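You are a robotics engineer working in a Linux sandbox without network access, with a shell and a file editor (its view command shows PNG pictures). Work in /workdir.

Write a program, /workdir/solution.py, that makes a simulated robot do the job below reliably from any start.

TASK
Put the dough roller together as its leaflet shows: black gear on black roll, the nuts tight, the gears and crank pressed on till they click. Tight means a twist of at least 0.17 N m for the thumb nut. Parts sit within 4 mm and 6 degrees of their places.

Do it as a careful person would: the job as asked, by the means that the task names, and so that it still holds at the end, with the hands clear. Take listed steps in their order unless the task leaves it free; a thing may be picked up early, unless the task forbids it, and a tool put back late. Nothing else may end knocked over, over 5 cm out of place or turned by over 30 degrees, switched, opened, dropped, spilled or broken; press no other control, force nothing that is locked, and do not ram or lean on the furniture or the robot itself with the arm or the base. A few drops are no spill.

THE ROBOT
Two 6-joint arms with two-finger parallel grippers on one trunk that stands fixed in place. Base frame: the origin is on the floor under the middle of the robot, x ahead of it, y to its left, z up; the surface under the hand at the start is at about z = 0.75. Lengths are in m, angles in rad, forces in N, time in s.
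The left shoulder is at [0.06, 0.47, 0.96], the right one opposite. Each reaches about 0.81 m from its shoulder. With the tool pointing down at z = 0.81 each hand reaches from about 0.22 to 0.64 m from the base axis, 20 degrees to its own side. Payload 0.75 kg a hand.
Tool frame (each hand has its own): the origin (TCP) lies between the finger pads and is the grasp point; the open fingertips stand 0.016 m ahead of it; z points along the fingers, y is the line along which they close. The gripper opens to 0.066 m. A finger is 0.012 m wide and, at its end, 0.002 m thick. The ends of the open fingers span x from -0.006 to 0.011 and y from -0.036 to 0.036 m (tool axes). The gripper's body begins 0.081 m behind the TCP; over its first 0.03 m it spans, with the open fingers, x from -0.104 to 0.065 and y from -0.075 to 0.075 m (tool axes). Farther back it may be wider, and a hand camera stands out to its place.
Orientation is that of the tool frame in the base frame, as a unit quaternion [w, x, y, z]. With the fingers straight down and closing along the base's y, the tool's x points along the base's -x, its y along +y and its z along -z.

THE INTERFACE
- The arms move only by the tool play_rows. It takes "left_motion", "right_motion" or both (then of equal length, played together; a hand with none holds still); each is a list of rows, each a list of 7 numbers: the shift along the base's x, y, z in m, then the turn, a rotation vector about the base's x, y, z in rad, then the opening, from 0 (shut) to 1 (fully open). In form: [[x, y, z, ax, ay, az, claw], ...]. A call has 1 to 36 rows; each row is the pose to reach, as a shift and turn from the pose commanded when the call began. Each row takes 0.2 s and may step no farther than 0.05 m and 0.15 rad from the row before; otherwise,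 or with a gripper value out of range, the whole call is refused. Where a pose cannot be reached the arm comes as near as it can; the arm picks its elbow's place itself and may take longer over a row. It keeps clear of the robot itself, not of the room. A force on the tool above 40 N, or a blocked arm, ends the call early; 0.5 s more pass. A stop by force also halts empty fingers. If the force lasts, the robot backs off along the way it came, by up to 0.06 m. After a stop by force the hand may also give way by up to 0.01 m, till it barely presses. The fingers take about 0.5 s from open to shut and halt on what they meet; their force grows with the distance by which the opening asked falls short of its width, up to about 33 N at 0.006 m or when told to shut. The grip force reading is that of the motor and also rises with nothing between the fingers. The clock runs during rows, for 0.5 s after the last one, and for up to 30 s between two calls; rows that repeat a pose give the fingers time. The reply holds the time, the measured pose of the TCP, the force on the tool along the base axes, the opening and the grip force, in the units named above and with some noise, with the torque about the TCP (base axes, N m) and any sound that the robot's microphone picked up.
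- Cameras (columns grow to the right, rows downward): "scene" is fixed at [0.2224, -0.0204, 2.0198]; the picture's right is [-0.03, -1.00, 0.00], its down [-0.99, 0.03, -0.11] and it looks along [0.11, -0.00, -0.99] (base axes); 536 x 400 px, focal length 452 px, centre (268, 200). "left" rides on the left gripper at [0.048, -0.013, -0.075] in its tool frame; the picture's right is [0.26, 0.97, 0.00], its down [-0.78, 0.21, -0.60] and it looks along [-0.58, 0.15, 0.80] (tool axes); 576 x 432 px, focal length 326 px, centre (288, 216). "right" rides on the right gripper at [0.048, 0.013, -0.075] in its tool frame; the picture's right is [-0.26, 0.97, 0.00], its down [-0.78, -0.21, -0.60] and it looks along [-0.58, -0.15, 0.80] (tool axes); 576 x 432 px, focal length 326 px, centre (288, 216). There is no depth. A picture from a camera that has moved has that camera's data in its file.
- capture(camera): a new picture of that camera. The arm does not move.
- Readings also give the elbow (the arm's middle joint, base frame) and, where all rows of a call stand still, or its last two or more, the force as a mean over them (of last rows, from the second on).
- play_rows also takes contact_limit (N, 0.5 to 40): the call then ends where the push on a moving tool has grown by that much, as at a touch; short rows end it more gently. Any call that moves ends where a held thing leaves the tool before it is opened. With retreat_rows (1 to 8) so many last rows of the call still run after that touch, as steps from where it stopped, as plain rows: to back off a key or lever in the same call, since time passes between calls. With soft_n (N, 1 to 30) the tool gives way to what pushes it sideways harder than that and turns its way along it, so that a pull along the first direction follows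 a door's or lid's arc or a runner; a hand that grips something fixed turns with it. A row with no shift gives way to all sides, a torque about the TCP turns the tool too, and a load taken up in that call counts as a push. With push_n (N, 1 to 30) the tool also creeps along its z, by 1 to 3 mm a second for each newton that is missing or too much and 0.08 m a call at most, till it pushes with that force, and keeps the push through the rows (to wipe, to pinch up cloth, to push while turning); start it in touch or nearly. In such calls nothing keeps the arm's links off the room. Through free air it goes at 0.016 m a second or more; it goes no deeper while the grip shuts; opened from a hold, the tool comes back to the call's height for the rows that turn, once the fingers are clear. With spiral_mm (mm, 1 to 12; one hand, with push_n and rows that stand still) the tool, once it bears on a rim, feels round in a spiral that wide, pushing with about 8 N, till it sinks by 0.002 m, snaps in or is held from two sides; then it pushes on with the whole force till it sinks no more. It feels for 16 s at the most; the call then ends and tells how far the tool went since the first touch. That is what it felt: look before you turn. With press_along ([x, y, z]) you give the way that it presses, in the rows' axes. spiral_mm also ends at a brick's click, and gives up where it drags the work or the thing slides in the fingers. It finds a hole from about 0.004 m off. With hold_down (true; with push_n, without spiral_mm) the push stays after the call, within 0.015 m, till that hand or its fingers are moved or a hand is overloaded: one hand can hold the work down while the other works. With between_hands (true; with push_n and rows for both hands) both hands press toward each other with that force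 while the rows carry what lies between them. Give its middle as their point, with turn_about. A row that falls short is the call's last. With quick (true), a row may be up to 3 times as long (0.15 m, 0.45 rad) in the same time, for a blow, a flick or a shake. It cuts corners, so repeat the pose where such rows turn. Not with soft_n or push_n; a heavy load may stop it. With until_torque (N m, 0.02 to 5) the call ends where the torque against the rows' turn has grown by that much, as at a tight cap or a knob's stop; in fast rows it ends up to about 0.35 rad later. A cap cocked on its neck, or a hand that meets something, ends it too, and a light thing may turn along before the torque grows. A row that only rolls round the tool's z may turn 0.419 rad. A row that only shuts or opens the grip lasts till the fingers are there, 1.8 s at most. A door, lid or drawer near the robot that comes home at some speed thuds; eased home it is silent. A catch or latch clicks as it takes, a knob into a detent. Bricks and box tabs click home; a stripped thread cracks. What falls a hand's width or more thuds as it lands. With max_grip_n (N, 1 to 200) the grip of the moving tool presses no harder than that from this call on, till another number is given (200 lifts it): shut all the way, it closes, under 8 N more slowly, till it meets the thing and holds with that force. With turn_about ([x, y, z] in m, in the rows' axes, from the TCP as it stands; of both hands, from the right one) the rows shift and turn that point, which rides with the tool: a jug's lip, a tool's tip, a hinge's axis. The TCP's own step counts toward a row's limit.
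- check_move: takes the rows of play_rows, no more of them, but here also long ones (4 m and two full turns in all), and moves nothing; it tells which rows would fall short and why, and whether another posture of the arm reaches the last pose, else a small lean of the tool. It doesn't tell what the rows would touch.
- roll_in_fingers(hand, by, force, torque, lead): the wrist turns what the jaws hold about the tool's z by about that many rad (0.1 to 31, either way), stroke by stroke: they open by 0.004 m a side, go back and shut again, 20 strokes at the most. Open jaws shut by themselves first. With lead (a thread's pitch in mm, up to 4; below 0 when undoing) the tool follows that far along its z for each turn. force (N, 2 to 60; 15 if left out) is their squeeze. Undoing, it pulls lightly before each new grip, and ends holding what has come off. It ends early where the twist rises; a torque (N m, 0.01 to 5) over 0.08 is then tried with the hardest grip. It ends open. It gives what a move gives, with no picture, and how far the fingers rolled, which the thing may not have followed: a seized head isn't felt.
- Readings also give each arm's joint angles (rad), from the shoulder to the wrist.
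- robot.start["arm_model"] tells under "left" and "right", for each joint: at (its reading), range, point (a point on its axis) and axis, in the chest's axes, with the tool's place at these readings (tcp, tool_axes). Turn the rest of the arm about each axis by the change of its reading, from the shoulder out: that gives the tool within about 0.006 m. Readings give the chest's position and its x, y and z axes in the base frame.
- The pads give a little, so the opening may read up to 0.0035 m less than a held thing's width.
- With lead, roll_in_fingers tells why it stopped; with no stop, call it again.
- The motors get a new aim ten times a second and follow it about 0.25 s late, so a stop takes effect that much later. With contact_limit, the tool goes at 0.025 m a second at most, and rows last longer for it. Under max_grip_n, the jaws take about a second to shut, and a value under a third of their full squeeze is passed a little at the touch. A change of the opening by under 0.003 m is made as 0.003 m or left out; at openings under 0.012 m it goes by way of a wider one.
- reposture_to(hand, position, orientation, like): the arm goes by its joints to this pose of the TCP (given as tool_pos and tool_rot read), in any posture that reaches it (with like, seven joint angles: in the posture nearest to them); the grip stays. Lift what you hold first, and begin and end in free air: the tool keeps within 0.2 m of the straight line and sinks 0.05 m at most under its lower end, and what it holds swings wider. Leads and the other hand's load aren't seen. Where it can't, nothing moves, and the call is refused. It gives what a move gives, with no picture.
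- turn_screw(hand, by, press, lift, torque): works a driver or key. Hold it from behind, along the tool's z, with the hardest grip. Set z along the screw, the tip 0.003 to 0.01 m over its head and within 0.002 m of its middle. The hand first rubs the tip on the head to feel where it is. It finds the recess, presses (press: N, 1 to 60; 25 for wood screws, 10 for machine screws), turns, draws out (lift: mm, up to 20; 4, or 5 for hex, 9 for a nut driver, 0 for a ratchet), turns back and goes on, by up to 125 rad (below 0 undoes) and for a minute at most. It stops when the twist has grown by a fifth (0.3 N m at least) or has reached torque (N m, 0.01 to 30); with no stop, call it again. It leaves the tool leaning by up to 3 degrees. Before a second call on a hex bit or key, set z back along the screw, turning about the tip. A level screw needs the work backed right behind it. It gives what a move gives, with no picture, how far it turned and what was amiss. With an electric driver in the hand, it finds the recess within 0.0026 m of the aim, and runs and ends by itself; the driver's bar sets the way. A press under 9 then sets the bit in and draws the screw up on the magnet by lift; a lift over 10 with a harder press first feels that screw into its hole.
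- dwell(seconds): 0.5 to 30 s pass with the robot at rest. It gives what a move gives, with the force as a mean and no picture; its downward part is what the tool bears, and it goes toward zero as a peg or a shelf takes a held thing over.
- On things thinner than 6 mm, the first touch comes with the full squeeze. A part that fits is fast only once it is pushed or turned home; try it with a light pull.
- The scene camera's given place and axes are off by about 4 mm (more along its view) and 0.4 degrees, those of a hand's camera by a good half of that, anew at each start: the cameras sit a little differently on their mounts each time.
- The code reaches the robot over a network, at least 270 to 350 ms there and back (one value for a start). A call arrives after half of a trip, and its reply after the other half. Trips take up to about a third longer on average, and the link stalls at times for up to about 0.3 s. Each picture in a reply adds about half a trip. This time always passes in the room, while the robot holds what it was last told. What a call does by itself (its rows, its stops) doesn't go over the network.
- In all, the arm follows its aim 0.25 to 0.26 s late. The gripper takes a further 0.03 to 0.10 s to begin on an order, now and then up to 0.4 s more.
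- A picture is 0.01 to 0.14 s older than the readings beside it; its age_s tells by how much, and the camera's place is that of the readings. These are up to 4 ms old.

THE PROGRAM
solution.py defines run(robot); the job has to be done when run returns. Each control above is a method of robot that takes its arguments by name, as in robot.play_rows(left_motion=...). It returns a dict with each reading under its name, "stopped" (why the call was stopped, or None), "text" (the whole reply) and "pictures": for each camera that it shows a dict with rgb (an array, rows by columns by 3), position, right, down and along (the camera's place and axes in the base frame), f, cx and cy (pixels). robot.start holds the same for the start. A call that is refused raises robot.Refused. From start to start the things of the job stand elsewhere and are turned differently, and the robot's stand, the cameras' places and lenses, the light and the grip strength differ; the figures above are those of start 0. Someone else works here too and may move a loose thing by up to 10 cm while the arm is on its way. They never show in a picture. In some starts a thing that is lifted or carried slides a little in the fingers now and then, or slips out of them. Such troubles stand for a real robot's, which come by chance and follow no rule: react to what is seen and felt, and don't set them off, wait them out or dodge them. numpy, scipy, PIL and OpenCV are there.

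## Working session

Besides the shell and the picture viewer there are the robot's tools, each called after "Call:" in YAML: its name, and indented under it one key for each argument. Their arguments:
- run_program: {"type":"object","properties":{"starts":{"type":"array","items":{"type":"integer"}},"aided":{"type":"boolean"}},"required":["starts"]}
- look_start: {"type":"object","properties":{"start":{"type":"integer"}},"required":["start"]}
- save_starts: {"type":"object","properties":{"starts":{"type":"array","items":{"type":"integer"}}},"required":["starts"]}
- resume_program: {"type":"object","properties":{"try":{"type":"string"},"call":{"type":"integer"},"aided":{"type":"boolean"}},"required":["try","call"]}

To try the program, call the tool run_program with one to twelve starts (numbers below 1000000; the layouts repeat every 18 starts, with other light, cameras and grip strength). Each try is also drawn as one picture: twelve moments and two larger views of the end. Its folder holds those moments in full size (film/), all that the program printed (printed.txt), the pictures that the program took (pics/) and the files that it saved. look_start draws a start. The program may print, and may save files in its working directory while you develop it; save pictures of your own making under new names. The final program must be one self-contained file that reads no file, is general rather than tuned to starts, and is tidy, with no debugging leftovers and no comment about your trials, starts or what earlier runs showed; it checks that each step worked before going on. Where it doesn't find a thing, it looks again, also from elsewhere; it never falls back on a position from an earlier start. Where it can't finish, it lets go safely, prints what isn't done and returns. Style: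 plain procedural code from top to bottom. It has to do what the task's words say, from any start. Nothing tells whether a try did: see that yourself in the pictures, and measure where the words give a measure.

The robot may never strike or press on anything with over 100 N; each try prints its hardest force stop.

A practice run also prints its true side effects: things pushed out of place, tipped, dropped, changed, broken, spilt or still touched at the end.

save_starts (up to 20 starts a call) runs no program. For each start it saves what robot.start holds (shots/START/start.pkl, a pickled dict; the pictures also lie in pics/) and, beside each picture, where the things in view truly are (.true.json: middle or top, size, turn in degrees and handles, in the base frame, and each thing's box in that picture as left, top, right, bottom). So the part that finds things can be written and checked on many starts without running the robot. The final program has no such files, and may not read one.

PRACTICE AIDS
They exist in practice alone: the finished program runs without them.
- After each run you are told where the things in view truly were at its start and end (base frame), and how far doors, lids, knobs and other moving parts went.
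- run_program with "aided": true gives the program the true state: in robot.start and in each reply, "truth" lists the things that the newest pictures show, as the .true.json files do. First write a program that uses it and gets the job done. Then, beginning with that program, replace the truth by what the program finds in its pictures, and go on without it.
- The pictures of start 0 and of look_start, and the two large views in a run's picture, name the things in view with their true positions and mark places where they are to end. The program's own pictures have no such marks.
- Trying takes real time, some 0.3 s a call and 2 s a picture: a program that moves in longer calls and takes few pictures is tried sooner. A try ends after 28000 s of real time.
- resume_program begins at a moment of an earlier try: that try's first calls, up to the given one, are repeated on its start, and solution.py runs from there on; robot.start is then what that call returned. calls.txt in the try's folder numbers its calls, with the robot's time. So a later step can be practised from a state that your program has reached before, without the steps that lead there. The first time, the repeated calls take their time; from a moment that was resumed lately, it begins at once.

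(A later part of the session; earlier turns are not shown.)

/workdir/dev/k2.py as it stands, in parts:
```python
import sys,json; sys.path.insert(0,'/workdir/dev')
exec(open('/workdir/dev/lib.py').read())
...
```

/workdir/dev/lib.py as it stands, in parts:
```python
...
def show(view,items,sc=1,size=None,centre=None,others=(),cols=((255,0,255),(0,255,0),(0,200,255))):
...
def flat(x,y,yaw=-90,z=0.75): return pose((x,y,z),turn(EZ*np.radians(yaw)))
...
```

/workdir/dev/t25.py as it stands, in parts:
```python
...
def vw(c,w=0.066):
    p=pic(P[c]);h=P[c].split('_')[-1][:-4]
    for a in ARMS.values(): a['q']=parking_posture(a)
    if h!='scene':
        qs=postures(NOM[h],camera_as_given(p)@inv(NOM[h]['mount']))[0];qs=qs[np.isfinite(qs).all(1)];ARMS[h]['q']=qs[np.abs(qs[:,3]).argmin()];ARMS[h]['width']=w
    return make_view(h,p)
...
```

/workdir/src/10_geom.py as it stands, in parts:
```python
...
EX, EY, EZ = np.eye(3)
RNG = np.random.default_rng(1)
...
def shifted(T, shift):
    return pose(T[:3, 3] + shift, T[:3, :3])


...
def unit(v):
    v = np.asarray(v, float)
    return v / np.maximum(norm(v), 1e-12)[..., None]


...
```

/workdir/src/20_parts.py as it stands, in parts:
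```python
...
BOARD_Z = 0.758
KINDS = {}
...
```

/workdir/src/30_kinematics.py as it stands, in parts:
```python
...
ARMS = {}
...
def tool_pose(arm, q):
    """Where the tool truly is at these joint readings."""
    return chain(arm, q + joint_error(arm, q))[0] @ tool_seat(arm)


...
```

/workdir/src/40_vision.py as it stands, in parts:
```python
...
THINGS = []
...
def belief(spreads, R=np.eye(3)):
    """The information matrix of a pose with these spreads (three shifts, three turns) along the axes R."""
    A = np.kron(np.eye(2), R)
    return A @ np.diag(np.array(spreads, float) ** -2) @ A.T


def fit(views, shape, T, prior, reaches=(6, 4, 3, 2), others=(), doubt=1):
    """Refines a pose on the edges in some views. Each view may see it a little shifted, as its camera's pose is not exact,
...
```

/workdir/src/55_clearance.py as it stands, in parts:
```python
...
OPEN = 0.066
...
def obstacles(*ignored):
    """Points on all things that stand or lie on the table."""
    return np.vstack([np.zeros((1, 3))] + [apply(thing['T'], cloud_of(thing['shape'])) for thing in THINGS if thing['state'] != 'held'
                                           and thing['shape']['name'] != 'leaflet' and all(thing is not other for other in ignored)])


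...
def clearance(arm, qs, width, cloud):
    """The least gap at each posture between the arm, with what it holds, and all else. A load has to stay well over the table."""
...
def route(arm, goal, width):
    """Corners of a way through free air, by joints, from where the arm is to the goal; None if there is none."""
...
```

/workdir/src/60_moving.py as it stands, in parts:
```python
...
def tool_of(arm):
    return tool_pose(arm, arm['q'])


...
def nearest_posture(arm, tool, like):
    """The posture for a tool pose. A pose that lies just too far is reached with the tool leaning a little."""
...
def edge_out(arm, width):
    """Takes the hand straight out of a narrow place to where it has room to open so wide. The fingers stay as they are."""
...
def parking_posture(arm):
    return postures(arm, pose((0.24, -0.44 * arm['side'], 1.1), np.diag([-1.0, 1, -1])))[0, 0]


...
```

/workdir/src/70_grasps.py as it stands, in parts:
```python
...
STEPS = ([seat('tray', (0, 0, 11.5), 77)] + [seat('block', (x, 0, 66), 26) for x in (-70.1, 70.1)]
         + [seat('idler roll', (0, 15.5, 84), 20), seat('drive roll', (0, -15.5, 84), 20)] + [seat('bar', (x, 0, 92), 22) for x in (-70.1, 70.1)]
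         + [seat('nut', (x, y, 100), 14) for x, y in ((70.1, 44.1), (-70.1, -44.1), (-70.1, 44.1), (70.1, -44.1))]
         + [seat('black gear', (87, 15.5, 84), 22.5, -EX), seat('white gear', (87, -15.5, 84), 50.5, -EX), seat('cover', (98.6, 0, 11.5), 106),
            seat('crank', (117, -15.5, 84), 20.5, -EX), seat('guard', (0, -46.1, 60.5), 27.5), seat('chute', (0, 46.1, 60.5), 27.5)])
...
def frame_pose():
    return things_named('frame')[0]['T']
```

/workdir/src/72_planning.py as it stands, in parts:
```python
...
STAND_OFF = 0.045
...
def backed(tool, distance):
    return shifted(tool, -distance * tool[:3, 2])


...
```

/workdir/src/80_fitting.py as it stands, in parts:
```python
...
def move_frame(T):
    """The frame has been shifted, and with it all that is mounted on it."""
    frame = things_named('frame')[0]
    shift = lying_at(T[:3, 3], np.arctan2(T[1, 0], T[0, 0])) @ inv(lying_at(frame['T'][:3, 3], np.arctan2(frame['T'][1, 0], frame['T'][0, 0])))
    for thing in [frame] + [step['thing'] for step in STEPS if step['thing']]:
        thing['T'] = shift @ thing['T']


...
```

View /tmp/v.png

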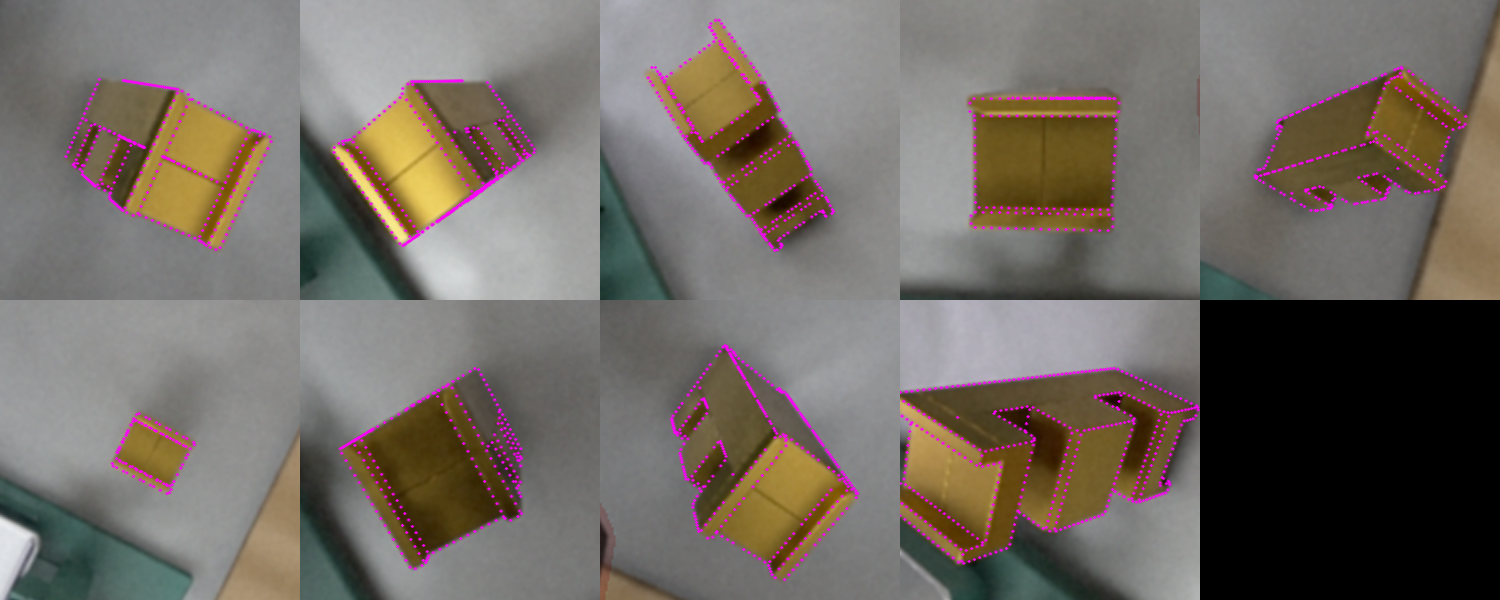

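```bash
cd /workdir && cat src/60_moving.py
```

```text
# ---------------------------------------------------------------- moving the arms
# The joints sag under load and stick within a band of friction. Each move aims past its goal by both, and ends with the
# aim back in the middle of the band, so that the arm stays put. What is still missing is learnt as it goes.

SAG = np.array([0, 3.5, 2.2, 12.6, 3.9, 3.4]) * 1e-3
BAND = np.array([2.6, 11, 4, 2.3, 2.6, 2.2]) * 1e-3
BAND_PER_LOAD = np.array([0, 1.23, 0.72, 0.6, 1.5, 0]) * 1e-3
GIVE = np.array([6.4, 3.5, 2.2, 14, 7.4, 75]) * 1e-3
LINK = dict(robot=None, knocked=False)
SOUNDS = []


class Setback(Exception):
    """Something did not go as planned; the step is to be tried again."""


class Refusal(Setback):
    """The robot did not accept a call, and nothing has moved."""


# A fit to a useless picture or a search that finds nothing may break down, which is a setback like any other.
TROUBLES = (Setback, ValueError, IndexError)


def call(control, **arguments):
    try:
        reply = getattr(LINK['robot'], control)(**arguments)
    except LINK['robot'].Refused as refusal:
        raise Refusal(f'{control} was refused: {refusal}')
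    take_readings(reply)
    LINK['knocked'] |= any(word in (reply['stopped'] or '') for word in ('force on the tool', 'blocked'))
    SOUNDS.extend(line for line in reply['text'].split('heard:')[1:])
    return reply


def look(camera):
    return make_view(camera, LINK['robot'].capture(camera=camera)['pictures'][camera])


def tool_of(arm):
    return tool_pose(arm, arm['q'])


def resting_aim(arm, q):
    return q - SAG * gravity_load(arm, q) + arm['trim'].mean(0)


def reposture(arm, aim):
    """Sends the arm by its joints, which also makes its commanded pose known. Returns whether it agreed to go."""
    T = chain(arm, aim)[0]
    x, y, z, w = Rotation.from_matrix(T[:3, :3]).as_quat().tolist()
    try:
        reply = call('reposture_to', hand=arm['hand'], position=T[:3, 3].tolist(), orientation=[w, x, y, z], like=np.insert(aim, 2, 0).tolist())
    except Refusal:
        return False
    arm['aim'] = None if reply['stopped'] else aim
    if reply['stopped']:
        raise Setback(f"stopped: {reply['stopped']}")
    return True


def take_aim(arm):
    """Makes sure that the arm's commanded pose is known; failing all else, it is taken to be where the arm rests."""
    if arm['aim'] is None and not reposture(arm, resting_aim(arm, arm['q'])):
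        arm['aim'] = resting_aim(arm, arm['q'])


def play(aims, **options):
    """Plays lists of joint aims, one list of equal length for each hand that is to move."""
    for hand in aims:
        take_aim(ARMS[hand])
    hands = list(aims)
    both = np.stack([np.vstack([ARMS[hand]['aim'], aims[hand]]) for hand in hands], 1)
    flanges = np.stack([chain(ARMS[hand], both[:, k])[0] for k, hand in enumerate(hands)], 1)
    rows = []
    for k in range(1, len(both)):
        steps = np.array([difference(a, b) for a, b in zip(flanges[k], flanges[k - 1])])
        pieces = int(max(norm(steps[:, :3]).max() / 0.045, norm(steps[:, 3:]).max() / 0.14)) + 1
        rows += list(np.linspace(both[k - 1], both[k], pieces + 1)[1:])
    for first in range(0, len(rows), 36):
        motions, part = {}, np.array(rows[first:first + 36])
        for k, hand in enumerate(hands):
            arm = ARMS[hand]
            origin = chain(arm, arm['aim'])[0]
            motions[hand + '_motion'] = [difference(T, origin).tolist() + [arm['claw']] for T in chain(arm, part[:, k])[0]]
        reply = call('play_rows', **motions, **options)
        cut_short = reply['stopped'] or 'short' in reply['text']
        for k, hand in enumerate(hands):
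            ARMS[hand]['aim'] = None if cut_short else part[-1, k]
        if cut_short:
            break
    return reply


def friction_band(arm, q):
    return BAND + BAND_PER_LOAD * np.abs(gravity_load(arm, q))


def aims_along(arm, qs, hold=2, rest=True):
    """The aims that take the joints through these angles, and the way that each joint goes last."""
    qs = np.reshape(qs, (-1, 6))
    steps = np.diff(np.vstack([arm['q'], qs]), axis=0)
    ways = np.clip(steps * np.sqrt(len(qs)) / 0.0008, -1, 1)
    band = friction_band(arm, qs) + (arm['trim'][1] - arm['trim'][0]) / 2
    aims = resting_aim(arm, qs) + 0.9 * ways * band
    return np.vstack([aims] + [aims[-1]] * hold + [resting_aim(arm, qs[-1])] * rest), ways[-1]


def follow(arm, qs, learning=0.0, hold=2, force=np.zeros(3), **options):
    """Moves through some postures, one a row, bearing with a force on what the tool meets.
    A stretched arm lands by chance, so little is learnt from it."""
    aims, ways = aims_along(arm, qs, hold)
    reply = play({arm['hand']: aims + GIVE * (force @ jacobian(arm, arm['q'], tool_of(arm)[:3, 3])[:3])}, **options)
    if reply['stopped']:
        raise Setback(f"stopped: {reply['stopped']}")
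    missing = np.clip(np.reshape(qs, (-1, 6))[-1] - arm['q'], -0.008, 0.008) * np.interp(arm['q'][2], (0.55, 0.8), (0.1, 1))
    arm['trim'] = np.clip(arm['trim'] + learning * missing * np.array([np.clip(-ways, 0, 1), np.clip(ways, 0, 1)]) ** 2, -0.02, 0.02)
    return reply


def nearest_posture(arm, tool, like):
    """The posture for a tool pose. A pose that lies just too far is reached with the tool leaning a little."""
    leaning = np.r_[0, 0, 0, unit(np.cross(tool[:3, 2], tool[:3, 3] - arm['shoulder']))]
    for lean in np.arange(0, 0.12, 0.004):
        options = postures(arm, nudged(tool, lean * leaning))[0]
        distances = np.where(options[:, 2] > 0.33, np.abs(options - like).max(1), 9)
        if distances.min() < 0.9:
            return options[distances.argmin()]
    raise Setback('out of reach')


def straight(arm, tool, step, start=None):
    """Postures along the straight way to a tool pose."""
    q = arm['q'] if start is None else start
    origin = tool_pose(arm, q)
    change, qs = difference(tool, origin), []
    count = int(max(norm(change[:3]), 0.15 * norm(change[3:])) / step) + 1
    for share in np.arange(1, count + 1) / count:
        q = nearest_posture(arm, nudged(origin, change * share), q)
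        qs.append(q)
    return np.array(qs)


def miss(arm, tool):
    gap = difference(tool, tool_of(arm))
    return max(norm(gap[:3]), 0.08 * norm(gap[3:]))


def glide(arm, tool, step=0.012, within=None):
    """Moves the tool straight through free air and, if asked, corrects till it is within so much of the pose."""
    follow(arm, straight(arm, tool, step), 0.3)
    for _ in range(4):
        if within is None or miss(arm, tool) < within:
            break
        follow(arm, straight(arm, tool, step), 0.5)


def line_up(arm, tool, point, way, size, within=0.4 * MM):
    """Corrects the tool's pose so that a point riding on it lies true across the way. The light joints, which step more
    finely than the shoulder and the elbow, do it alone where they can."""
    along = np.outer(way, way)
    weights = np.block([[np.eye(3) - 0.8 * along, 0 * along], [0 * along, size * (0.35 * np.eye(3) + 0.65 * along)]])
    for attempt in range(8):
        now = tool_of(arm)
        gap = weights @ lever(now[:3, 3], point) @ difference(tool, now)
        if norm(gap) < within * (1 + 0.1 * attempt):
            break
        for joints in ([0, 3, 4, 5], range(6)):
            J, step = (weights @ jacobian(arm, arm['q'], point))[:, joints], np.zeros(6)
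            step[joints] = np.linalg.solve(J.T @ J + 1e-4 * np.eye(len(joints)), J.T @ gap)
            if norm(gap - J @ step[joints]) < 0.8 * within:
                break
        follow(arm, arm['q'] + step, 0.4)
    note('  line_up', attempt, round(norm(gap) * 1000, 2))  #dev


def run_along(arm, corners):
    """Plays a way between postures in rows, with a gentle start and end. Returns whether the arm got there."""
    qs = np.vstack([joint_line(a, b, 0.02)[1:] for a, b in zip([arm['q']] + corners, corners)])
    tools = chain(arm, np.vstack([arm['q'], qs]))[0]
    lengths = np.maximum.reduce([norm(np.diff(tools[:, :3, 3], axis=0)) / 0.036, np.abs(np.diff(np.vstack([arm['q'], qs]), axis=0)).max(1) / 0.14,
                                 np.linalg.norm(np.diff(tools[:, :3, :3], axis=0), axis=(1, 2)) / 0.18])
    progress = np.cumsum(lengths / np.clip(np.minimum(np.cumsum(lengths), np.cumsum(lengths[::-1])[::-1]) / 2 + 0.3, 0, 1))
    qs = qs[np.unique(np.r_[np.searchsorted(progress, np.arange(1, progress[-1])), len(qs) - 1])]
    stretched = np.abs(qs[:, 4]) < 0.2
    for part in np.split(np.arange(len(qs)), np.flatnonzero(np.diff(stretched)) + 1):
        last = qs[min(part[-1] + stretched[part[0]], len(qs) - 1)]
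        if not (stretched[part[0]] and reposture(arm, resting_aim(arm, last))):
            if 'would meet' in follow(arm, np.vstack([qs[part[:-1]], last]), hold=1)['text']:
                raise Setback('the way leads too near the robot itself')
        if np.abs(arm['q'] - last).max() > 0.06:
            return False
    return True


def edge_out(arm, width):
    """Takes the hand straight out of a narrow place to where it has room to open so wide. The fingers stay as they are."""
    cloud, claw, exits = obstacles(), arm['claw'], []
    least = np.clip(clearance(arm, arm['q'], arm['width'], cloud)[0] - 0.001, 0.001 if arm['held'] else -1, 0.004)
    for direction in unit(RNG.normal(size=(80, 3)) + 0.7 * EZ):
        try:
            qs = straight(arm, shifted(tool_of(arm), RNG.uniform(0.03, 0.14) * direction), 0.006)
        except Setback:
            continue
        gap = clearance(arm, qs, arm['width'], cloud).min()
        if gap > least and np.abs(qs[:, 4]).min() > 0.2:
            exits.append((clearance(arm, qs[-1], width, cloud)[0] + min(gap, 0.01), qs))
    if exits:
        arm['claw'] = min(claw, arm['width'] / OPEN)
        follow(arm, max(exits, key=lambda way: way[0])[1], hold=1)
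        arm['claw'] = claw


def travel(arm, goal):
    """Takes the arm through free air to a posture: in rows or, where they fall short, by its joints."""
    arm['trim'] *= 0.7
    width = max(arm['width'], arm['claw'] * OPEN)
    for in_rows in (True, False):
        corners = route(arm, goal, width)
        if corners is None and clearance(arm, arm['q'], width, obstacles())[0] < 0.024:
            edge_out(arm, width)
            corners = route(arm, goal, width)
        if corners is None:
            raise Setback('no free way')
        if in_rows and run_along(arm, corners):
            return
    for a, b in zip([arm['q']] + corners, corners):
        if not all(reposture(arm, resting_aim(arm, q)) for q in joint_line(a, b, 0.5)[1:]):
            raise Setback('the arm finds no way')


def spin(arm, angle, step=0.41, **options):
    """Rolls the tool about its own z with the last joint alone."""
    take_aim(arm)
    axis = chain(arm, arm['aim'])[0][:3, 2]
    rows = [[0, 0, 0] + (axis * a).tolist() + [arm['claw']] for a in np.linspace(0, angle, int(abs(angle) / step) + 2)[1:]]
    reply = call('play_rows', **{arm['hand'] + '_motion': rows}, **options)
    arm['aim'] = None if reply['stopped'] or 'short' in reply['text'] else arm['aim'] + np.eye(6)[5] * angle * arm['side']
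    return reply


def set_fingers(arm, width, rows=1, **options):
    arm['claw'] = float(np.clip(width / OPEN, 0, 1))
    take_aim(arm)
    return play({arm['hand']: [arm['aim']] * rows}, **options)


def parking_posture(arm):
    return postures(arm, pose((0.24, -0.44 * arm['side'], 1.1), np.diag([-1.0, 1, -1])))[0, 0]


def park(arm):
    if not arm['held'] and np.abs(arm['q'] - parking_posture(arm)).max() > 0.2:
        travel(arm, parking_posture(arm))
```

```bash
cd /workdir && cat src/75_handling.py; sed -n 1,133p src/55_clearance.py
```

```text
# ---------------------------------------------------------------- picking up and putting down

def sight(thing):
    """Looks once more at a part that the hand is about to take. Returns its pose as this hand sees it from here."""
    shape, views, others = thing['shape'], thing['views'], all_but(thing)
    if thing.get('started') and shape['name'] == 'tray':
        return frame_seen(views[-1]) @ inv(frame_pose()) @ thing['T']
    lean = 0.004 if lies_flat(shape, thing['T']) else 0.05

    def fitted(shift):
        found = fit(views, shape, shifted(thing['T'], shift), belief([0.004] * 3 + [lean, lean, 0.1]), (10, 7, 5, 3, 2), others, 1.8)
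        return judge(views[-1:], shape, {key: found[key][-1:] for key in ('counts', 'edges', 'seen')}, others)
    last = fitted(np.zeros(3))
    if last['quality'] < 0.5:
        other = max([fitted(shift) for shift in np.vstack([np.eye(3), -np.eye(3)]) * 0.003], key=quality_of)
        last = other if other['quality'] > last['quality'] + 0.08 else last
    note('  sight', round(last['quality'], 2), last['counts'][0], difference(last['seen'][0], thing['T'])[:3] * 1000)  #dev
    snap('sight', views[-1:], shape, last['seen'])  #dev
    if last['quality'] < 0.3 or mismatch(shape, last['seen'][0], thing['T']) > 0.012:
        raise Setback(f"the {shape['name']} is not where it was")
    return aligned(shape, last['seen'][0], thing['T'])


def grip(arm, grasp):
    """Shuts the fingers and checks that they have met something as wide as the grasp."""
    set_fingers(arm, 0, 2)
    note('  grip', round(arm['width'] * 1000, 1), 'of', round(grasp['width'] * 1000, 1))  #dev
    return np.clip(grasp['width'] - 0.005, 0.3 * grasp['width'], 0.78 * grasp['width']) < arm['width'] < grasp['width'] + 0.004


def let_go(arm, opening):
    """Eases the arm, opens the fingers and draws the hand back."""
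    thing, arm['held'] = arm['held'], None
    if thing:
        thing.update(T=tool_of(arm) @ thing['in hand'], state='loose', views=[])
    play({arm['hand']: aims_along(arm, arm['q'], 0)[0]})
    set_fingers(arm, opening, 2)
    tools = np.array([backed(tool_of(arm), share * STAND_OFF) for share in (1, 0.7, 0.4, 0.2)])
    rooms = np.where(np.isfinite(postures(arm, tools)).any((1, 2)), hand_room(tools, opening, obstacles()), -1)
    glide(arm, tools[np.minimum(rooms, 0.003).argmax()], 0.008)


def approach(thing, hold):
    """Brings the open hand round a part, steered by its camera. Returns the part's pose as the hand last saw it."""
    arm, grasp, shape = hold['arm'], hold['grasp'], thing['shape']
    on_part, T = inv(thing['T']) @ hold['tool'], thing['T']
    park(other_arm(arm))
    arm['claw'] = grasp['opening'] / OPEN
    travel(arm, straight(arm, backed(hold['tool'], STAND_OFF), 0.02, hold['q'])[-1])
    near = 0.004 + min(0.02, np.max(TIP - apply(inv(on_part), shape['corners'])[:, 2]))
    for distance in (near + 0.004, near):
        thing['views'] = thing['views'][-3:] + [look(arm['hand'])]
        T = sight(thing)
        tool = T @ on_part
        if distance > near:
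            glide(arm, backed(tool, distance))
        else:
            line_up(arm, backed(tool, distance), tool[:3, 3], tool[:3, 2], 0.02, max(0.0005, (grasp['opening'] - grasp['width']) / 12))
    low = room_gap(apply(hold['tool'], hand_points(grasp['opening'])[:8])).min() < 0.0012
    glide(arm, shifted(tool, -0.004 * EZ * low), 0.005, None if low else 0.0012)
    for _ in range(2):
        if low and tool_of(arm)[2, 3] > tool[2, 3] + 0.0025:
            note('  lower', difference(tool_of(arm), tool)[:3] * 1000)  #dev
            follow(arm, straight(arm, shifted(tool, -0.004 * EZ), 0.003), 0.3, force=-1.5 * EZ)
    note('  at grasp', difference(tool_of(arm), tool)[:3] * 1000, 'low' * int(low))  #dev
    return T


def centred(tool, T, grasp):
    """The part's pose in tool axes once the shutting fingers have squared it between them."""
    in_hand = inv(tool) @ T
    planned = inv(grasp['tools'][0])
    point, axis = apply(in_hand, grasp['point']), in_hand[:3, :3] @ planned[1, :3]
    return nudged(in_hand, np.r_[-point[1] * EY, np.cross(axis, EY)], point)


def has_lost(arm):
    return arm['width'] < max(arm['held']['gripped'] - 0.0045, 0.4 * arm['held']['gripped'])


def check_grip(arm):
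    """Notices if the fingers have lost what they held."""
    thing = arm['held']
    if thing and has_lost(arm):
        T = tool_of(arm) @ thing['in hand']
        corners = apply(T, thing['shape']['corners'])
        thing.update(state='loose', started=False, views=[], T=shifted(T, -EZ * (corners[:, 2] - floor_under(corners)).min()))
        thing.pop('way', None)
        thing['grasp']['cost'] += 1
        arm['held'] = None
        raise Setback(f"the {thing['shape']['name']} has slipped out of the fingers")


def is_blinded(arm):
    """A held tray or chute fills the picture of the hand's camera with bare metal."""
    return arm['held']['shape']['name'] in ('tray', 'chute')


def see_held(arm, view):
    """Finds the held part's pose in the fingers. It is taken to lie as it was gripped unless the picture clearly says otherwise;
    the bigger the change, the clearer it has to be, and a big one leaves the pose in doubt."""
    check_grip(arm)
    thing, tool = arm['held'], tool_pose(arm, view['joints'][arm['hand']])
    if is_blinded(arm):
        thing['T'] = tool @ thing['in hand']
        return
    shape, expected, pad = thing['shape'], tool @ thing['as gripped'], apply(tool, (0, 0, 0.01))
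    L, others = lever(expected[:3, 3], pad), all_but(thing)

    def fitted(slide, spin, spreads, reaches):
        guess = nudged(expected, np.r_[tool[:3, [0, 2]] @ slide, spin * tool[:3, 1]], pad)
        return judge([view], shape, fit([view], shape, guess, L.T @ belief(spreads, tool[:3, :3]) @ L, reaches, others, 0.05), others)

    def merit(slid):
        return slid['quality'] - min(8 * mismatch(shape, slid['T'], found['T']), 0.12)
    found = fitted((0, 0), 0, [0.001, 0.0003, 0.001, 0.005, 0.006, 0.005], (9, 6, 4, 3, 2))
    usual = thing.get('held quality', 0.62)
    poor = int(found['quality'] < 0.9 * usual)
    spins = [0] + [0.1, -0.1, 0.25, -0.25] * poor + [0.4, -0.4, 0.55, -0.55, 0.75, -0.75] * int(found['quality'] < 0.7 * usual)
    fits = [fitted((0, 0), spin, [0.002, 0.0004, 0.002, 0.04, 0.06, 0.03], (16, 11, 7, 4, 3, 2)) for spin in spins]
    fits += [fitted(slide, 0, [0.003, 0.0004, 0.003, 0.01, 0.02, 0.01], (14, 10, 7, 4, 3, 2)) for slide in list(circle(0.006, sides=6)) * poor]
    slid = max(fits, key=merit)
    note('  held', round(found['quality'], 2), round(slid['quality'], 2), found['counts'], len(fits), *[difference(inv(tool) @ aligned(shape, f['T'], expected), thing['as gripped']) * [1000, 1000, 1000, 57, 57, 57] for f in (found, slid)], round(arm['width'] * 1000, 1))  #dev
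    if merit(slid) > max(found['quality'] + 0.03, 0.27):
        if mismatch(shape, slid['T'], found['T']) > 0.003:
            thing.update({'correction': np.eye(4), 'in doubt': True})
            note('  SLID', round(mismatch(shape, slid['T'], found['T']) * 1000, 1))  #dev
        found = slid
        thing['as gripped'] = inv(tool) @ aligned(shape, slid['T'], expected)
    snap('held', [view], shape, found['seen'], others)  #dev
    if found['quality'] > 0.25:
        thing['in hand'] = inv(tool) @ aligned(shape, found['T'], expected) @ thing['correction']
        thing['held quality'] = max(found['quality'], usual - 0.03)
    thing['T'] = tool @ thing['in hand']


def lift_out(arm):
    """Takes the held part out of its place. One that lies at the table's edge is first drawn over the table, as low as there is room."""
    thing, tool, rise = arm['held'], tool_of(arm), -way_out(arm['held'])
    inward = TABLE['near'] + 0.055 - apply(tool @ thing['in hand'], thing['shape']['middle'])[0]
    for share, side in [(share, side) for share in (0.3, 0.6) for side in (0, -0.7, 0.7)] * int(inward > 0.015 and 'way' not in thing):
        over_table = shifted(tool, inward * (EX + side * EY))
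        try:
            up = straight(arm, shifted(tool, share * rise), 0.005)
            across = straight(arm, shifted(over_table, (share + 0.1) * rise), 0.01, up[-1])
            onward = np.vstack([across, straight(arm, shifted(over_table, rise), 0.006, across[-1])])
        except Setback:
            continue
        if clearance(arm, onward, arm['width'], obstacles()).min() > 0.003 and np.abs(onward[:, 4]).min() > 0.2:
            note('  drawn in', share, side, round(inward, 3))  #dev
            return follow(arm, np.vstack([up, onward]), 0.3)
    glide(arm, shifted(tool, rise), 0.006)


def pick(thing, hold):
    arm, grasp = hold['arm'], hold['grasp']
    twin = inv(thing['T']) @ hold['T']
    T = approach(thing, hold) @ twin
    tool = tool_of(arm)
    if not grip(arm, grasp):
        grasp['cost'] += 0.5
        let_go(arm, grasp['opening'])
        raise Setback(f"the fingers missed the {thing['shape']['name']}")
    thing.pop('held quality', None)
    thing.update({'state': 'held', 'gripped': arm['width'], 'grasp': grasp, 'correction': np.eye(4), 'in doubt': False})
    thing.setdefault('first place', hold['T'])
    thing['in hand'] = thing['as gripped'] = centred(tool, T, grasp)
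    arm['held'] = thing
    thing['hides frame'] = is_blinded(arm)
    lift_out(arm)
    thing.pop('way', None)
    see_held(arm, look(arm['hand']))


def tool_for(arm, T):
    return T @ inv(arm['held']['in hand'])


def carry_to(arm, T, like):
    """Carries the held part through free air to a pose and looks at it there."""
    travel(arm, nearest_posture(arm, tool_for(arm, T), like))
    view = look(arm['hand'])
    see_held(arm, view)
    return view


def set_down(arm, hold):
    """Stands the held part on the table."""
    thing = arm['held']
    carry_to(arm, shifted(hold['T'], 0.035 * EZ), hold['q'])
    thing.pop('way', None)
    glide(arm, tool_for(arm, shifted(hold['T'], 0.004 * EZ)), 0.008)
    for depth in (0.003, 0.006):
        goal = tool_for(arm, shifted(hold['T'], -depth * EZ))
        follow(arm, straight(arm, goal, 0.002))
        note('  down', depth, difference(tool_of(arm), goal)[:3] * 1000)  #dev
        if tool_of(arm)[2, 3] - goal[2, 3] > 0.002:
            break
    let_go(arm, thing['grasp']['opening'])
    thing['T'] = settled(thing['shape'], thing['T'])


def lay_down(arm):
    """Lowers the held part where it is, till it meets something, and lets go."""
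    for _ in range(50):
        goal = shifted(tool_of(arm), -0.008 * EZ)
        follow(arm, straight(arm, goal, 0.003), hold=1)
        if tool_of(arm)[2, 3] > goal[2, 3] + 0.005:
            break
    arm['held'].pop('way', None)
    let_go(arm, arm['held']['grasp']['opening'])


def put_down(arm):
    """Frees the hand: stands the part on a free spot, puts a roll back on its rack or, failing all else, lays the part down as it hangs."""
    thing, cloud, h = arm['held'], obstacles(), HANDS.index(arm['hand'])
    shape = thing['shape']
    grasps = [dict(thing['grasp'], tools=twins_of(shape) @ inv(thing['in hand']))]
    hanging = unit(np.vstack([-EZ, np.c_[circle(0.6, sides=4), -np.ones(4)]]) @ thing['in hand'][:3, :3])
    for ups in (None, shape['rests'], hanging):
        on_rack = 'roll' in shape['name'] and ups is None
        where = site(thing['first place'], -0.045 * EZ, grasps) if on_rack else staging(shape, grasps, cloud, ups=ups)
        for _ in range(3):
            hold = None
            while not hold and where['least'][:, h].min(initial=np.inf) < np.inf:
                hold = settle(where, where['least'][:, h, 0].argmin(), h, 0, grasps, cloud)
            if not hold:
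                break
            try:
                return set_down(arm, hold)
            except Setback:
                note('  not put down', trouble())  #dev
                if not arm['held']:
                    return
                where['least'][norm(where['places'][:, :3, 3] - hold['T'][:3, 3]) < 0.03] = np.inf
    thing['stuck'] = thing.get('stuck', 0) + 1
    if thing['stuck'] > 1:
        lay_down(arm)




# ---------------------------------------------------------------- keeping clear of things

TIP = 0.0166
OPEN = 0.066
# A finger's section at some places along the tool's z: z, x from, x to, y from, y to (y counted from half the opening).
FINGER = np.array([(-81, -21, 21, 3, 24), (-58.1, -21, 21, 3, 24), (-58, -32, 28, 6, 30), (-45, -32, 28, 6, 30),
                   (-30, -20.9, 16.9, 5.4, 24.3), (16.6, -1.7, 8.1, 0, 1.64)]) * MM
BODY = np.array([[(-42, -75, -110), (25, 75, -81)], [(25, -36, -110), (66, 36, -72)], [(-104, -35, -152), (40, 35, -98)],
                 [(-34, -34, -215), (34, 34, -110)]]) * MM


def hand_points(width):
    """Points on the fingers (the first 48) and on the gripper's body, in tool axes."""
    fingers = [(x, s * (y + width / 2), row[0]) for row in FINGER[::-1] for s in (1, -1) for x in row[1:3] for y in row[3:]]
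    shares = np.indices((3, 3, 2)).reshape(3, -1).T / (2, 2, 1)
    return np.vstack([fingers] + [low + shares * (high - low) for low, high in BODY])


def hand_gap(points, width):
    """About how far each point (tool axes) lies from the gripper. The body counts as a little bigger than it is."""
    x, y, z = points[..., 0], np.abs(points[..., 1]) - width / 2, points[..., 2]
    x0, x1, y0, y1 = (np.interp(z, FINGER[:, 0], FINGER[:, k]) for k in range(1, 5))
    gap = np.maximum.reduce([0.93 * (x0 - x), 0.97 * (x - x1), y0 - y, 0.9 * (y - y1), z - TIP, FINGER[0, 0] - z])
    for low, high in BODY:
        gap = np.minimum(gap, np.maximum(low - points, points - high).max(-1) - 0.003)
    return gap


def room_gap(points):
    """How far points lie from the table, the boards, the wall, the leaflet and the robot's own platform and mast."""
    x, y, z = points[..., 0], points[..., 1], points[..., 2]
    gap = np.minimum.reduce([z - floor_under(points), y - TABLE['right'] - 0.002, np.maximum(x - 0.182, z - 0.845), np.maximum(x + 0.06, np.abs(y) - 0.15)])
    for thing in things_named('leaflet'):
        gap = np.minimum(gap, depth_outside(thing['shape'], apply(inv(thing['T']), points).reshape(-1, 3)).reshape(gap.shape) - 0.012)
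    return gap


def cloud_of(shape):
    """Points about 3 mm apart on a shape, without the flat top of a board."""
    if 'cloud' not in shape:
        points = np.vstack([shape['edge'], shape['skin']])
        points = points[points[:, 2] > {'rack board': 8.1 * MM, 'gear board': 8.1 * MM, 'frame': 11.6 * MM}.get(shape['name'], -1)]
        shape['cloud'] = points[np.unique(np.floor(points / 0.003), axis=0, return_index=True)[1]]
    return shape['cloud']


def obstacles(*ignored):
    """Points on all things that stand or lie on the table."""
    return np.vstack([np.zeros((1, 3))] + [apply(thing['T'], cloud_of(thing['shape'])) for thing in THINGS if thing['state'] != 'held'
                                           and thing['shape']['name'] != 'leaflet' and all(thing is not other for other in ignored)])


def other_arm(arm):
    return ARMS['left' if arm['hand'] == 'right' else 'right']


def nearby(cloud, points, margin):
    return cloud[np.all((cloud > points.min(0) - margin) & (cloud < points.max(0) + margin), 1)]


def hand_room(tools, width, cloud, enough=0.03):
    """The least gap between the gripper and the things round it, at each tool pose. The fingertips may come closest."""
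    placed = hand_points(width) @ np.swapaxes(tools[:, :3, :3], 1, 2) + tools[:, None, :3, 3]
    gaps = (room_gap(placed) + np.r_[[0.003] * 8, [0] * 40, [-0.004] * 72]).min(1)
    for k in range(len(tools) if len(cloud) else 0):
        gaps[k] = min(gaps[k], hand_gap(apply(inv(tools[k]), nearby(cloud, placed[k], enough)), width).min(initial=enough))
    return gaps


def arm_room(arm, qs, alone=False):
    """The least gap between the arm's links and the room or the robot itself, at each posture."""
    balls, radii = arm_balls(arm, qs + joint_error(arm, qs))
    gaps = (room_gap(balls[:, 3:14]) - radii[3:14]).min(1)
    own = np.maximum(norm(balls[:, 13:, :2] - arm['shoulder'][:2]) - 0.11, balls[:, 13:, 2] - 1.02) - radii[13:]
    gaps = np.minimum(gaps, own.min(1))
    if not alone:
        other = other_arm(arm)
        theirs = arm_balls(other, other['q'] + joint_error(other, other['q']))[0]
        gaps = np.minimum(gaps, (norm(balls[:, :, None] - theirs) - radii - radii[:, None]).min((1, 2)))
    return gaps


def clearance(arm, qs, width, cloud):
    """The least gap at each posture between the arm, with what it holds, and all else. A load has to stay well over the table."""
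    qs, load = np.reshape(qs, (-1, 6)), other_arm(arm)['held']
    tools = tool_pose(arm, qs)
    if load:
        cloud = np.vstack([cloud, apply(load['T'], cloud_of(load['shape']))])
    gaps = np.minimum(hand_room(tools, width, cloud), arm_room(arm, qs))
    if arm['held']:
        shape = arm['held']['shape']
        for k, T in enumerate(tools @ arm['held']['in hand']):
            corners = apply(T, shape['corners'])
            gaps[k] = min(gaps[k], room_gap(corners).min(), 0.012 + 0.22 * (apply(T, shape['middle'])[0] - TABLE['near']),
                          depth_outside(shape, apply(inv(T), nearby(cloud, corners, 0.03)[::3])).min(initial=0.03))
    return gaps


def joint_line(a, b, step=0.06):
    return a + np.linspace(0, 1, int(np.abs((b - a) * (1, 1, 1, 0.6, 0.6, 0.4)).max() / step) + 2)[:, None] * (b - a)


def route(arm, goal, width):
    """Corners of a way through free air, by joints, from where the arm is to the goal; None if there is none."""
    cloud, start = obstacles(), arm['q']
    ends = clearance(arm, [start, goal], width, cloud) - 0.002

    def is_free(a, b):
        qs = joint_line(a, b)
        needed = np.minimum(0.022, np.min(ends + 0.04 * norm((qs[:, None] - [start, goal])[..., :5]), 1))
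        return all(np.all(clearance(arm, qs[k::4], width, cloud) > needed[k::4]) for k in (2, 0, 1, 3) if k < len(qs))
    if is_free(start, goal):
        return [goal]
    raised = np.array([0, -1, 0.3, 0, 0.3, 0])
    for amount in (0.15, 0.3, 0.5):
        for corners in ([(start + goal) / 2 + amount * raised], [start + amount * raised, goal + amount * raised]):
            corners = list(np.clip(corners, LOW + 0.15, HIGH - 0.08)) + [goal]
            if all(is_free(a, b) for a, b in zip([start] + corners, corners)):
                return corners
    trees = [[start]], [[goal]]
    for attempt in range(150):
        mine, theirs = trees[attempt % 2], trees[1 - attempt % 2]
        branch = mine[RNG.integers(len(mine))]
        corner = np.clip(branch[-1] + RNG.uniform(0, 0.4) * raised + RNG.normal(0, RNG.uniform(0.05, 0.5), 6), LOW + 0.15, HIGH - 0.08)
        if is_free(branch[-1], corner):
            mine.append(branch + [corner])
            for other in sorted(theirs, key=lambda b: norm(b[-1] - corner))[:2]:
                if is_free(corner, other[-1]):
                    way = mine[-1] + other[::-1]
                    return (way[::-1] if attempt % 2 else way)[1:]
    return None
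```

```bash
cd /workdir && ls runs | grep ^046; cat runs/046_start180007/printed.txt | head -30; tail -30 runs/046_start180007/calls.txt | cut -c1-200; cat runs/046_start2062/printed.txt | head -30; cat dev/pc.py
```

```text
046_start180007
046_start180009
046_start2059
046_start2061
046_start2062
046_start2063
046_start2064
046_start2065
046_start360011
046_start540013
046_start720003
046_start900010
Setback: no free way.
Setback: no free way.
Setback: no free way.
Setback: no free way.
Setback: no free way.
Setback: no free way.
Setback: no free way.
Setback: no free way.
Stopped: no free way.
Not done: white gear, cover, crank, guard, chute
929 2130.0 s play_rows
930 2131.6 s play_rows
931 2133.5 s play_rows
932 2135.1 s play_rows
933 2135.4 s capture
934 2137.5 s play_rows
935 2139.2 s play_rows
936 2140.8 s play_rows
937 2142.4 s play_rows
938 2144.3 s play_rows
939 2146.3 s play_rows
940 2148.2 s play_rows
941 2150.0 s play_rows
942 2150.4 s capture
943 2152.6 s play_rows
944 2154.4 s play_rows
945 2156.2 s play_rows
946 2158.1 s play_rows
947 2159.9 s play_rows
948 2161.7 s play_rows
949 2163.6 s play_rows
950 2165.4 s play_rows
951 2167.3 s play_rows
952 2169.2 s play_rows
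953 2171.0 s play_rows
954 2172.9 s play_rows
955 2174.7 s play_rows
956 2175.9 s play_rows
957 2177.4 s play_rows
958 2180.1 s play_rows
Setback: the tray is not where it was.
Setback: no way to take hold of the nut.
Setback: the nut is not to be found.
Setback: no way to take hold of the nut.
Setback: the nut is not to be found.
Setback: the nut is not to be found.
Setback: the nut is not to be found.
Setback: no way to take hold of the nut.
Setback: the nut is not to be found.
Setback: the nut is not to be found.
Setback: the nut is not to be found.
Setback: the nut is not to be found.
Setback: the nut is not to be found.
Setback: the nut is not to be found.
Setback: the nut is not to be found.
Setback: the nut is not to be found.
Not done: nut, nut, black gear, white gear, cover, crank, guard, chute
# pc.py RUN START call0 call1 [every] [cols] [width]: contact sheet of the program's pictures
import sys,glob,json,cv2,numpy as np,os
def pics(r,s):
    d=f'/workdir/runs/{r:03d}_start{s}';C=[l.split() for l in open(d+'/calls.txt')];C=[(int(c[0]),float(c[1])) for c in C if len(c)>3 and c[3]=='capture']
    P=sorted([p for p in glob.glob(d+'/pics/*.png') if not os.path.basename(p).startswith('000_')],key=lambda p:int(os.path.basename(p).split('_')[0]))
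    if len(C)!=len(P): print('mismatch',len(C),len(P))
    return [(c,t,p) for (c,t),p in zip(C,P)]
if __name__=='__main__':
    a=list(map(int,sys.argv[1:]))+[1,5,280][len(sys.argv)-5:];ims=[]
    for c,t,p in [x for x in pics(a[0],a[1]) if a[2]<=x[0]<=a[3]][::a[4]]:
        im=cv2.resize(cv2.imread(p),(a[6],a[6]*3//4),interpolation=cv2.INTER_AREA);im=(255*(im/255)**0.75).astype(np.uint8)
        cv2.putText(im,f"{c} {t:.0f}s {os.path.basename(p).split('_')[1][0]}",(2,12),0,0.42,(0,255,255),1,cv2.LINE_AA);ims.append(im)
    ims+=[ims[0]*0]*(-len(ims)%a[5]);cv2.imwrite('/tmp/pc.png',np.vstack([np.hstack(ims[i:i+a[5]]) for i in range(0,len(ims),a[5])]));print(len(ims))
```

```bash
cd /workdir && grep -n "STEPS" src/70_grasps.py | head; sed -n '/^def define_steps/,/^define/p' src/70_grasps.py | head -50; cat > /tmp/c.py <<'E'
move_frame(flat(0.402,0.003,-92))
T=flat(0.44,-0.181,-10);T[2,3]=BOARD_Z
THINGS.append(dict(shape=KINDS['cover'],T=T,state='loose'))
for s in STEPS:
    if s['name'] in ('tray','block','drive roll','idler roll','bar','nut','black gear'):
        THINGS.append(dict(shape=KINDS[s['name']],T=frame_pose()@s['T'],state='fixed'))
v=vw(942,0.021);arm=ARMS['right']
f=fit([v],KINDS['cover'],T,belief([0.01,0.01,0.0005,0.002,0.002,0.3]),(20,14,9,6,4,3),(),2)
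print(f['edges'],f['counts'],f['T'][:3,3])
cv2.imwrite('/tmp/v.png',show(v,[(t['shape'],t['T']) for t in THINGS if t['shape']['name'] in('cover','frame','black gear')],1.6)[...,::-1])
q0=arm['q'].copy();print(q0,tool_of(arm))
def follow(arm,qs,*a,**k):
    print('   follow',len(qs),(tool_pose(arm,qs[-1])-tool_of(arm))[:3,3]*1000,'claw',arm['claw'],'min gap',clearance(arm,qs,arm['width'],obstacles()).min()*1000)
    arm['q']=qs[-1];return dict(text='')
way=-frame_pose()[:3,0]
for press in (0.02,0.026):
  for share in (1,0.4,0.2):
    arm['q']=q0.copy();arm['width']=0.04;arm['claw']=1.0
    arm['q']=nearest_posture(arm,backed(shifted(tool_of(arm),way*press),share*STAND_OFF),q0)
    t=time.time();r=route(arm,parking_posture(arm),OPEN)
    print(press,share,'clear',clearance(arm,arm['q'],0.04,obstacles())*1000,clearance(arm,arm['q'],OPEN,obstacles())*1000,'route',r is not None,round(time.time()-t,1))
    t=time.time();edge_out(arm,OPEN);t1=time.time();r=route(arm,parking_posture(arm),OPEN)
    print('   after',clearance(arm,arm['q'],OPEN,obstacles())*1000,r is not None,round(t1-t,1),round(time.time()-t1,1))
E
time python3 dev/t25.py 46 180007 /tmp/c.py
```

```text
80:STEPS = ([seat('tray', (0, 0, 11.5), 77)] + [seat('block', (x, 0, 66), 26) for x in (-70.1, 70.1)]
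[0.46 0.05 0.75] {'near': np.float64(0.24700000000000005), 'right': np.float64(-0.6329999999999999), 'depth': 0.8, 'length': 1.2}
[0.51] [73] [ 0.45 -0.18  0.76]
[ 0.85  0.68  2.2  -0.04 -1.11  1.75] [[-0.66  0.26  0.7   0.41]
 [ 0.73 -0.    0.68 -0.11]
 [ 0.18  0.96 -0.19  0.83]
 [ 0.    0.    0.    1.  ]]
0.02 1 clear [8.71] [9.] route False 1.1
   follow 11 [ 13.26 -63.57   4.64] claw 0.6060606060606061 min gap 5.284472675890345
   after [14.93] True 2.2 0.1
0.02 0.4 clear [1.94] [4.9] route False 1.3
   follow 22 [ -15.87 -127.69    3.65] claw 0.6060606060606061 min gap 2.12870124706464
   after [12.13] True 2.8 0.1
0.02 0.2 clear [0.47] [2.41] route False 1.4
   follow 6 [-21.8  -25.18   3.79] claw 0.6060606060606061 min gap 0.7178010637166801
   after [11.84] False 3.0 1.1
0.026 1 clear [7.95] [9.2] route False 1.3
   follow 7 [  1.84 -39.34 -10.22] claw 0.6060606060606061 min gap 4.638265497631914
   after [4.64] False 2.3 0.9
0.026 0.4 clear [-0.31] [1.61] route False 1.3
   follow 16 [-68.28 -48.6   35.39] claw 0.6060606060606061 min gap 0.0528227963375455
   after [18.64] True 2.6 0.0
0.026 0.2 clear [-1.55] [-0.47] route True 1.6
   follow 6 [-13.1  -32.34   3.4 ] claw 0.6060606060606061 min gap 0.34432872070730053
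   after [11.45] False 3.2 1.0
real	0m36.569s
user	0m41.640s
sys	0m0.312s
```

View /tmp/v.png

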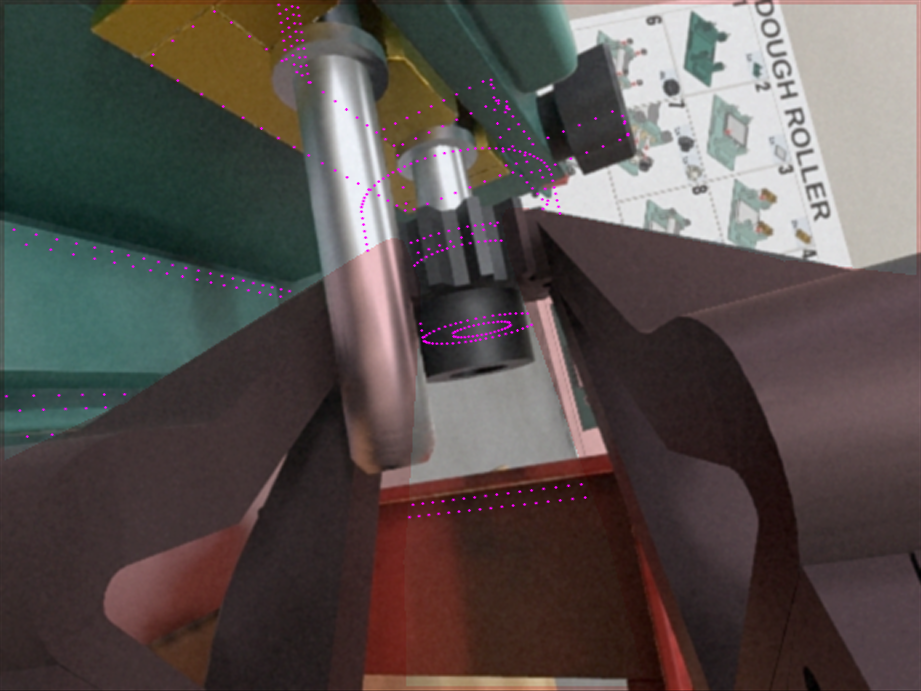

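```bash
cd /workdir && python3 - <<'E'
import sys
sys.path.insert(0,'/workdir/dev');from ed import *
fn('60','edge_out','''def edge_out(arm, width):
    """Takes the hand straight out of a narrow place, toward where it has room to open so wide. The fingers stay as they are."""
    cloud, claw, tool, exits = obstacles(), arm['claw'], tool_of(arm), []
    least = np.clip(clearance(arm, arm['q'], arm['width'], cloud)[0] - 0.001, 0.001 if arm['held'] else -1, 0.004)
    for direction in unit(RNG.normal(size=(60, 3)) + 0.7 * EZ - 1.2 * tool[:3, 2]):
        qs, narrowest = [arm['q']], 0.01
        for distance in np.arange(0.006, 0.16, 0.006):
            try:
                qs = qs + [nearest_posture(arm, shifted(tool, distance * direction), qs[-1])]
            except Setback:
                break
            narrowest = min(narrowest, clearance(arm, qs[-1], arm['width'], cloud)[0])
            if narrowest < least or abs(qs[-1][4]) < 0.2:
                break
            exits.append((clearance(arm, qs[-1], width, cloud)[0] + narrowest + 0.05 * distance, qs[1:]))
    if exits:
        arm['claw'] = min(claw, arm['width'] / OPEN)
        follow(arm, max(exits, key=lambda way: way[0])[1], hold=1)
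        arm['claw'] = claw
''')
E
sed -n '/^def edge_out/,/^def spin/p' src/60_moving.py; time python3 dev/t25.py 46 180007 /tmp/c.py
```

```text
def edge_out(arm, width):
    """Takes the hand straight out of a narrow place, toward where it has room to open so wide. The fingers stay as they are."""
    cloud, claw, tool, exits = obstacles(), arm['claw'], tool_of(arm), []
    least = np.clip(clearance(arm, arm['q'], arm['width'], cloud)[0] - 0.001, 0.001 if arm['held'] else -1, 0.004)
    for direction in unit(RNG.normal(size=(60, 3)) + 0.7 * EZ - 1.2 * tool[:3, 2]):
        qs, narrowest = [arm['q']], 0.01
        for distance in np.arange(0.006, 0.16, 0.006):
            try:
                qs = qs + [nearest_posture(arm, shifted(tool, distance * direction), qs[-1])]
            except Setback:
                break
            narrowest = min(narrowest, clearance(arm, qs[-1], arm['width'], cloud)[0])
            if narrowest < least or abs(qs[-1][4]) < 0.2:
                break
            exits.append((clearance(arm, qs[-1], width, cloud)[0] + narrowest + 0.05 * distance, qs[1:]))
    if exits:
        arm['claw'] = min(claw, arm['width'] / OPEN)
        follow(arm, max(exits, key=lambda way: way[0])[1], hold=1)
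        arm['claw'] = claw


def travel(arm, goal):
    """Takes the arm through free air to a posture: in rows or, where they fall short, by its joints."""
    arm['trim'] *= 0.7
    width = max(arm['width'], arm['claw'] * OPEN)
    for in_rows in (True, False):
        corners = route(arm, goal, width)
        if corners is None and clearance(arm, arm['q'], width, obstacles())[0] < 0.024:
            edge_out(arm, width)
            corners = route(arm, goal, width)
        if corners is None:
            raise Setback('no free way')
        if in_rows and run_along(arm, corners):
            return
    for a, b in zip([arm['q']] + corners, corners):
        if not all(reposture(arm, resting_aim(arm, q)) for q in joint_line(a, b, 0.5)[1:]):
            raise Setback('the arm finds no way')


def spin(arm, angle, step=0.41, **options):
[0.46 0.05 0.75] {'near': np.float64(0.24700000000000005), 'right': np.float64(-0.6329999999999999), 'depth': 0.8, 'length': 1.2}
[0.51] [73] [ 0.45 -0.18  0.76]
[ 0.85  0.68  2.2  -0.04 -1.11  1.75] [[-0.66  0.26  0.7   0.41]
 [ 0.73 -0.    0.68 -0.11]
 [ 0.18  0.96 -0.19  0.83]
 [ 0.    0.    0.    1.  ]]
0.02 1 clear [8.71] [9.] route False 1.3
   follow 2 [  4.84 -10.89  -1.46] claw 0.6060606060606061 min gap 8.743876155948831
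   after [13.41] False 0.7 1.3
0.02 0.4 clear [1.94] [4.9] route False 1.1
   follow 26 [   9.01 -152.     33.91] claw 0.6060606060606061 min gap 2.190405964267247
   after [19.45] True 1.2 0.0
0.02 0.2 clear [0.47] [2.41] route True 1.1
   follow 19 [-80.75 -67.68  43.54] claw 0.6060606060606061 min gap 0.2852168808881623
   after [22.57] True 1.7 0.0
0.026 1 clear [7.95] [9.2] route False 0.9
   follow 26 [  19.38 -154.66    6.39] claw 0.6060606060606061 min gap 5.505457383711719
   after [21.25] True 0.8 0.0
0.026 0.4 clear [-0.31] [1.61] route False 1.4
   follow 17 [-69.09 -58.67  46.78] claw 0.6060606060606061 min gap 0.20083502757868144
   after [28.1] True 2.7 0.0
0.026 0.2 clear [-1.55] [-0.47] route False 1.1
   follow 26 [-112.03  -49.03   96.85] claw 0.6060606060606061 min gap -2.3707516318753723
   after [29.56] True 3.3 0.0
real	0m20.091s
user	0m20.918s
sys	0m0.112s
```

```bash
cd /workdir && python3 - <<'E'
import sys
sys.path.insert(0,'/workdir/dev');from ed import *
sub('60',"+ narrowest + 0.05 * distance, qs[1:]))","+ narrowest + 0.1 * distance, qs[1:]))")
sub('60',"RNG.normal(size=(60, 3))","RNG.normal(size=(150, 3))")
E
sed -i 's/for share in (1,0.4,0.2)/for share in (1,1,0.7,0.4)/' /tmp/c.py; time python3 dev/t25.py 46 180007 /tmp/c.py | tail -24
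```

```text
0.02 1 clear [8.71] [9.] route False 1.1
   follow 26 [  19.08 -154.66    7.18] claw 0.6060606060606061 min gap 5.750449785844362
   after [22.04] True 1.5 0.0
0.02 1 clear [8.71] [9.] route False 1.1
   follow 26 [  30.06 -152.68   10.97] claw 0.6060606060606061 min gap 5.290926362795954
   after [25.84] True 1.5 0.0
0.02 0.7 clear [4.15] [10.49] route False 1.0
   follow 26 [  -0.76 -155.99    1.41] claw 0.6060606060606061 min gap 6.515031255622454
   after [13.72] True 3.0 0.0
0.02 0.4 clear [1.94] [4.9] route False 1.1
   follow 16 [-68.03 -52.81  42.41] claw 0.6060606060606061 min gap 1.0033048216504394
   after [25.67] True 3.0 0.0
0.026 1 clear [7.95] [9.2] route False 1.1
   follow 2 [  1.61 -11.2   -4.  ] claw 0.6060606060606061 min gap 10.01045908927992
   after [10.82] False 1.4 1.4
0.026 1 clear [7.95] [9.2] route False 1.1
   follow 9 [ 14.91 -51.85  -2.27] claw 0.6060606060606061 min gap 7.992757864939144
   after [12.57] True 1.6 0.6
0.026 0.7 clear [3.99] [7.88] route False 1.0
   follow 26 [  -1.46 -155.8     7.66] claw 0.6060606060606061 min gap 4.474410032485925
   after [17.24] True 2.5 0.0
0.026 0.4 clear [-0.31] [1.61] route False 1.2
   follow 26 [-121.1   -11.86   97.62] claw 0.6060606060606061 min gap -1.2014152269123013
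   after [25.86] True 5.4 0.0
real	0m32.069s
user	0m32.877s
sys	0m0.100s
```

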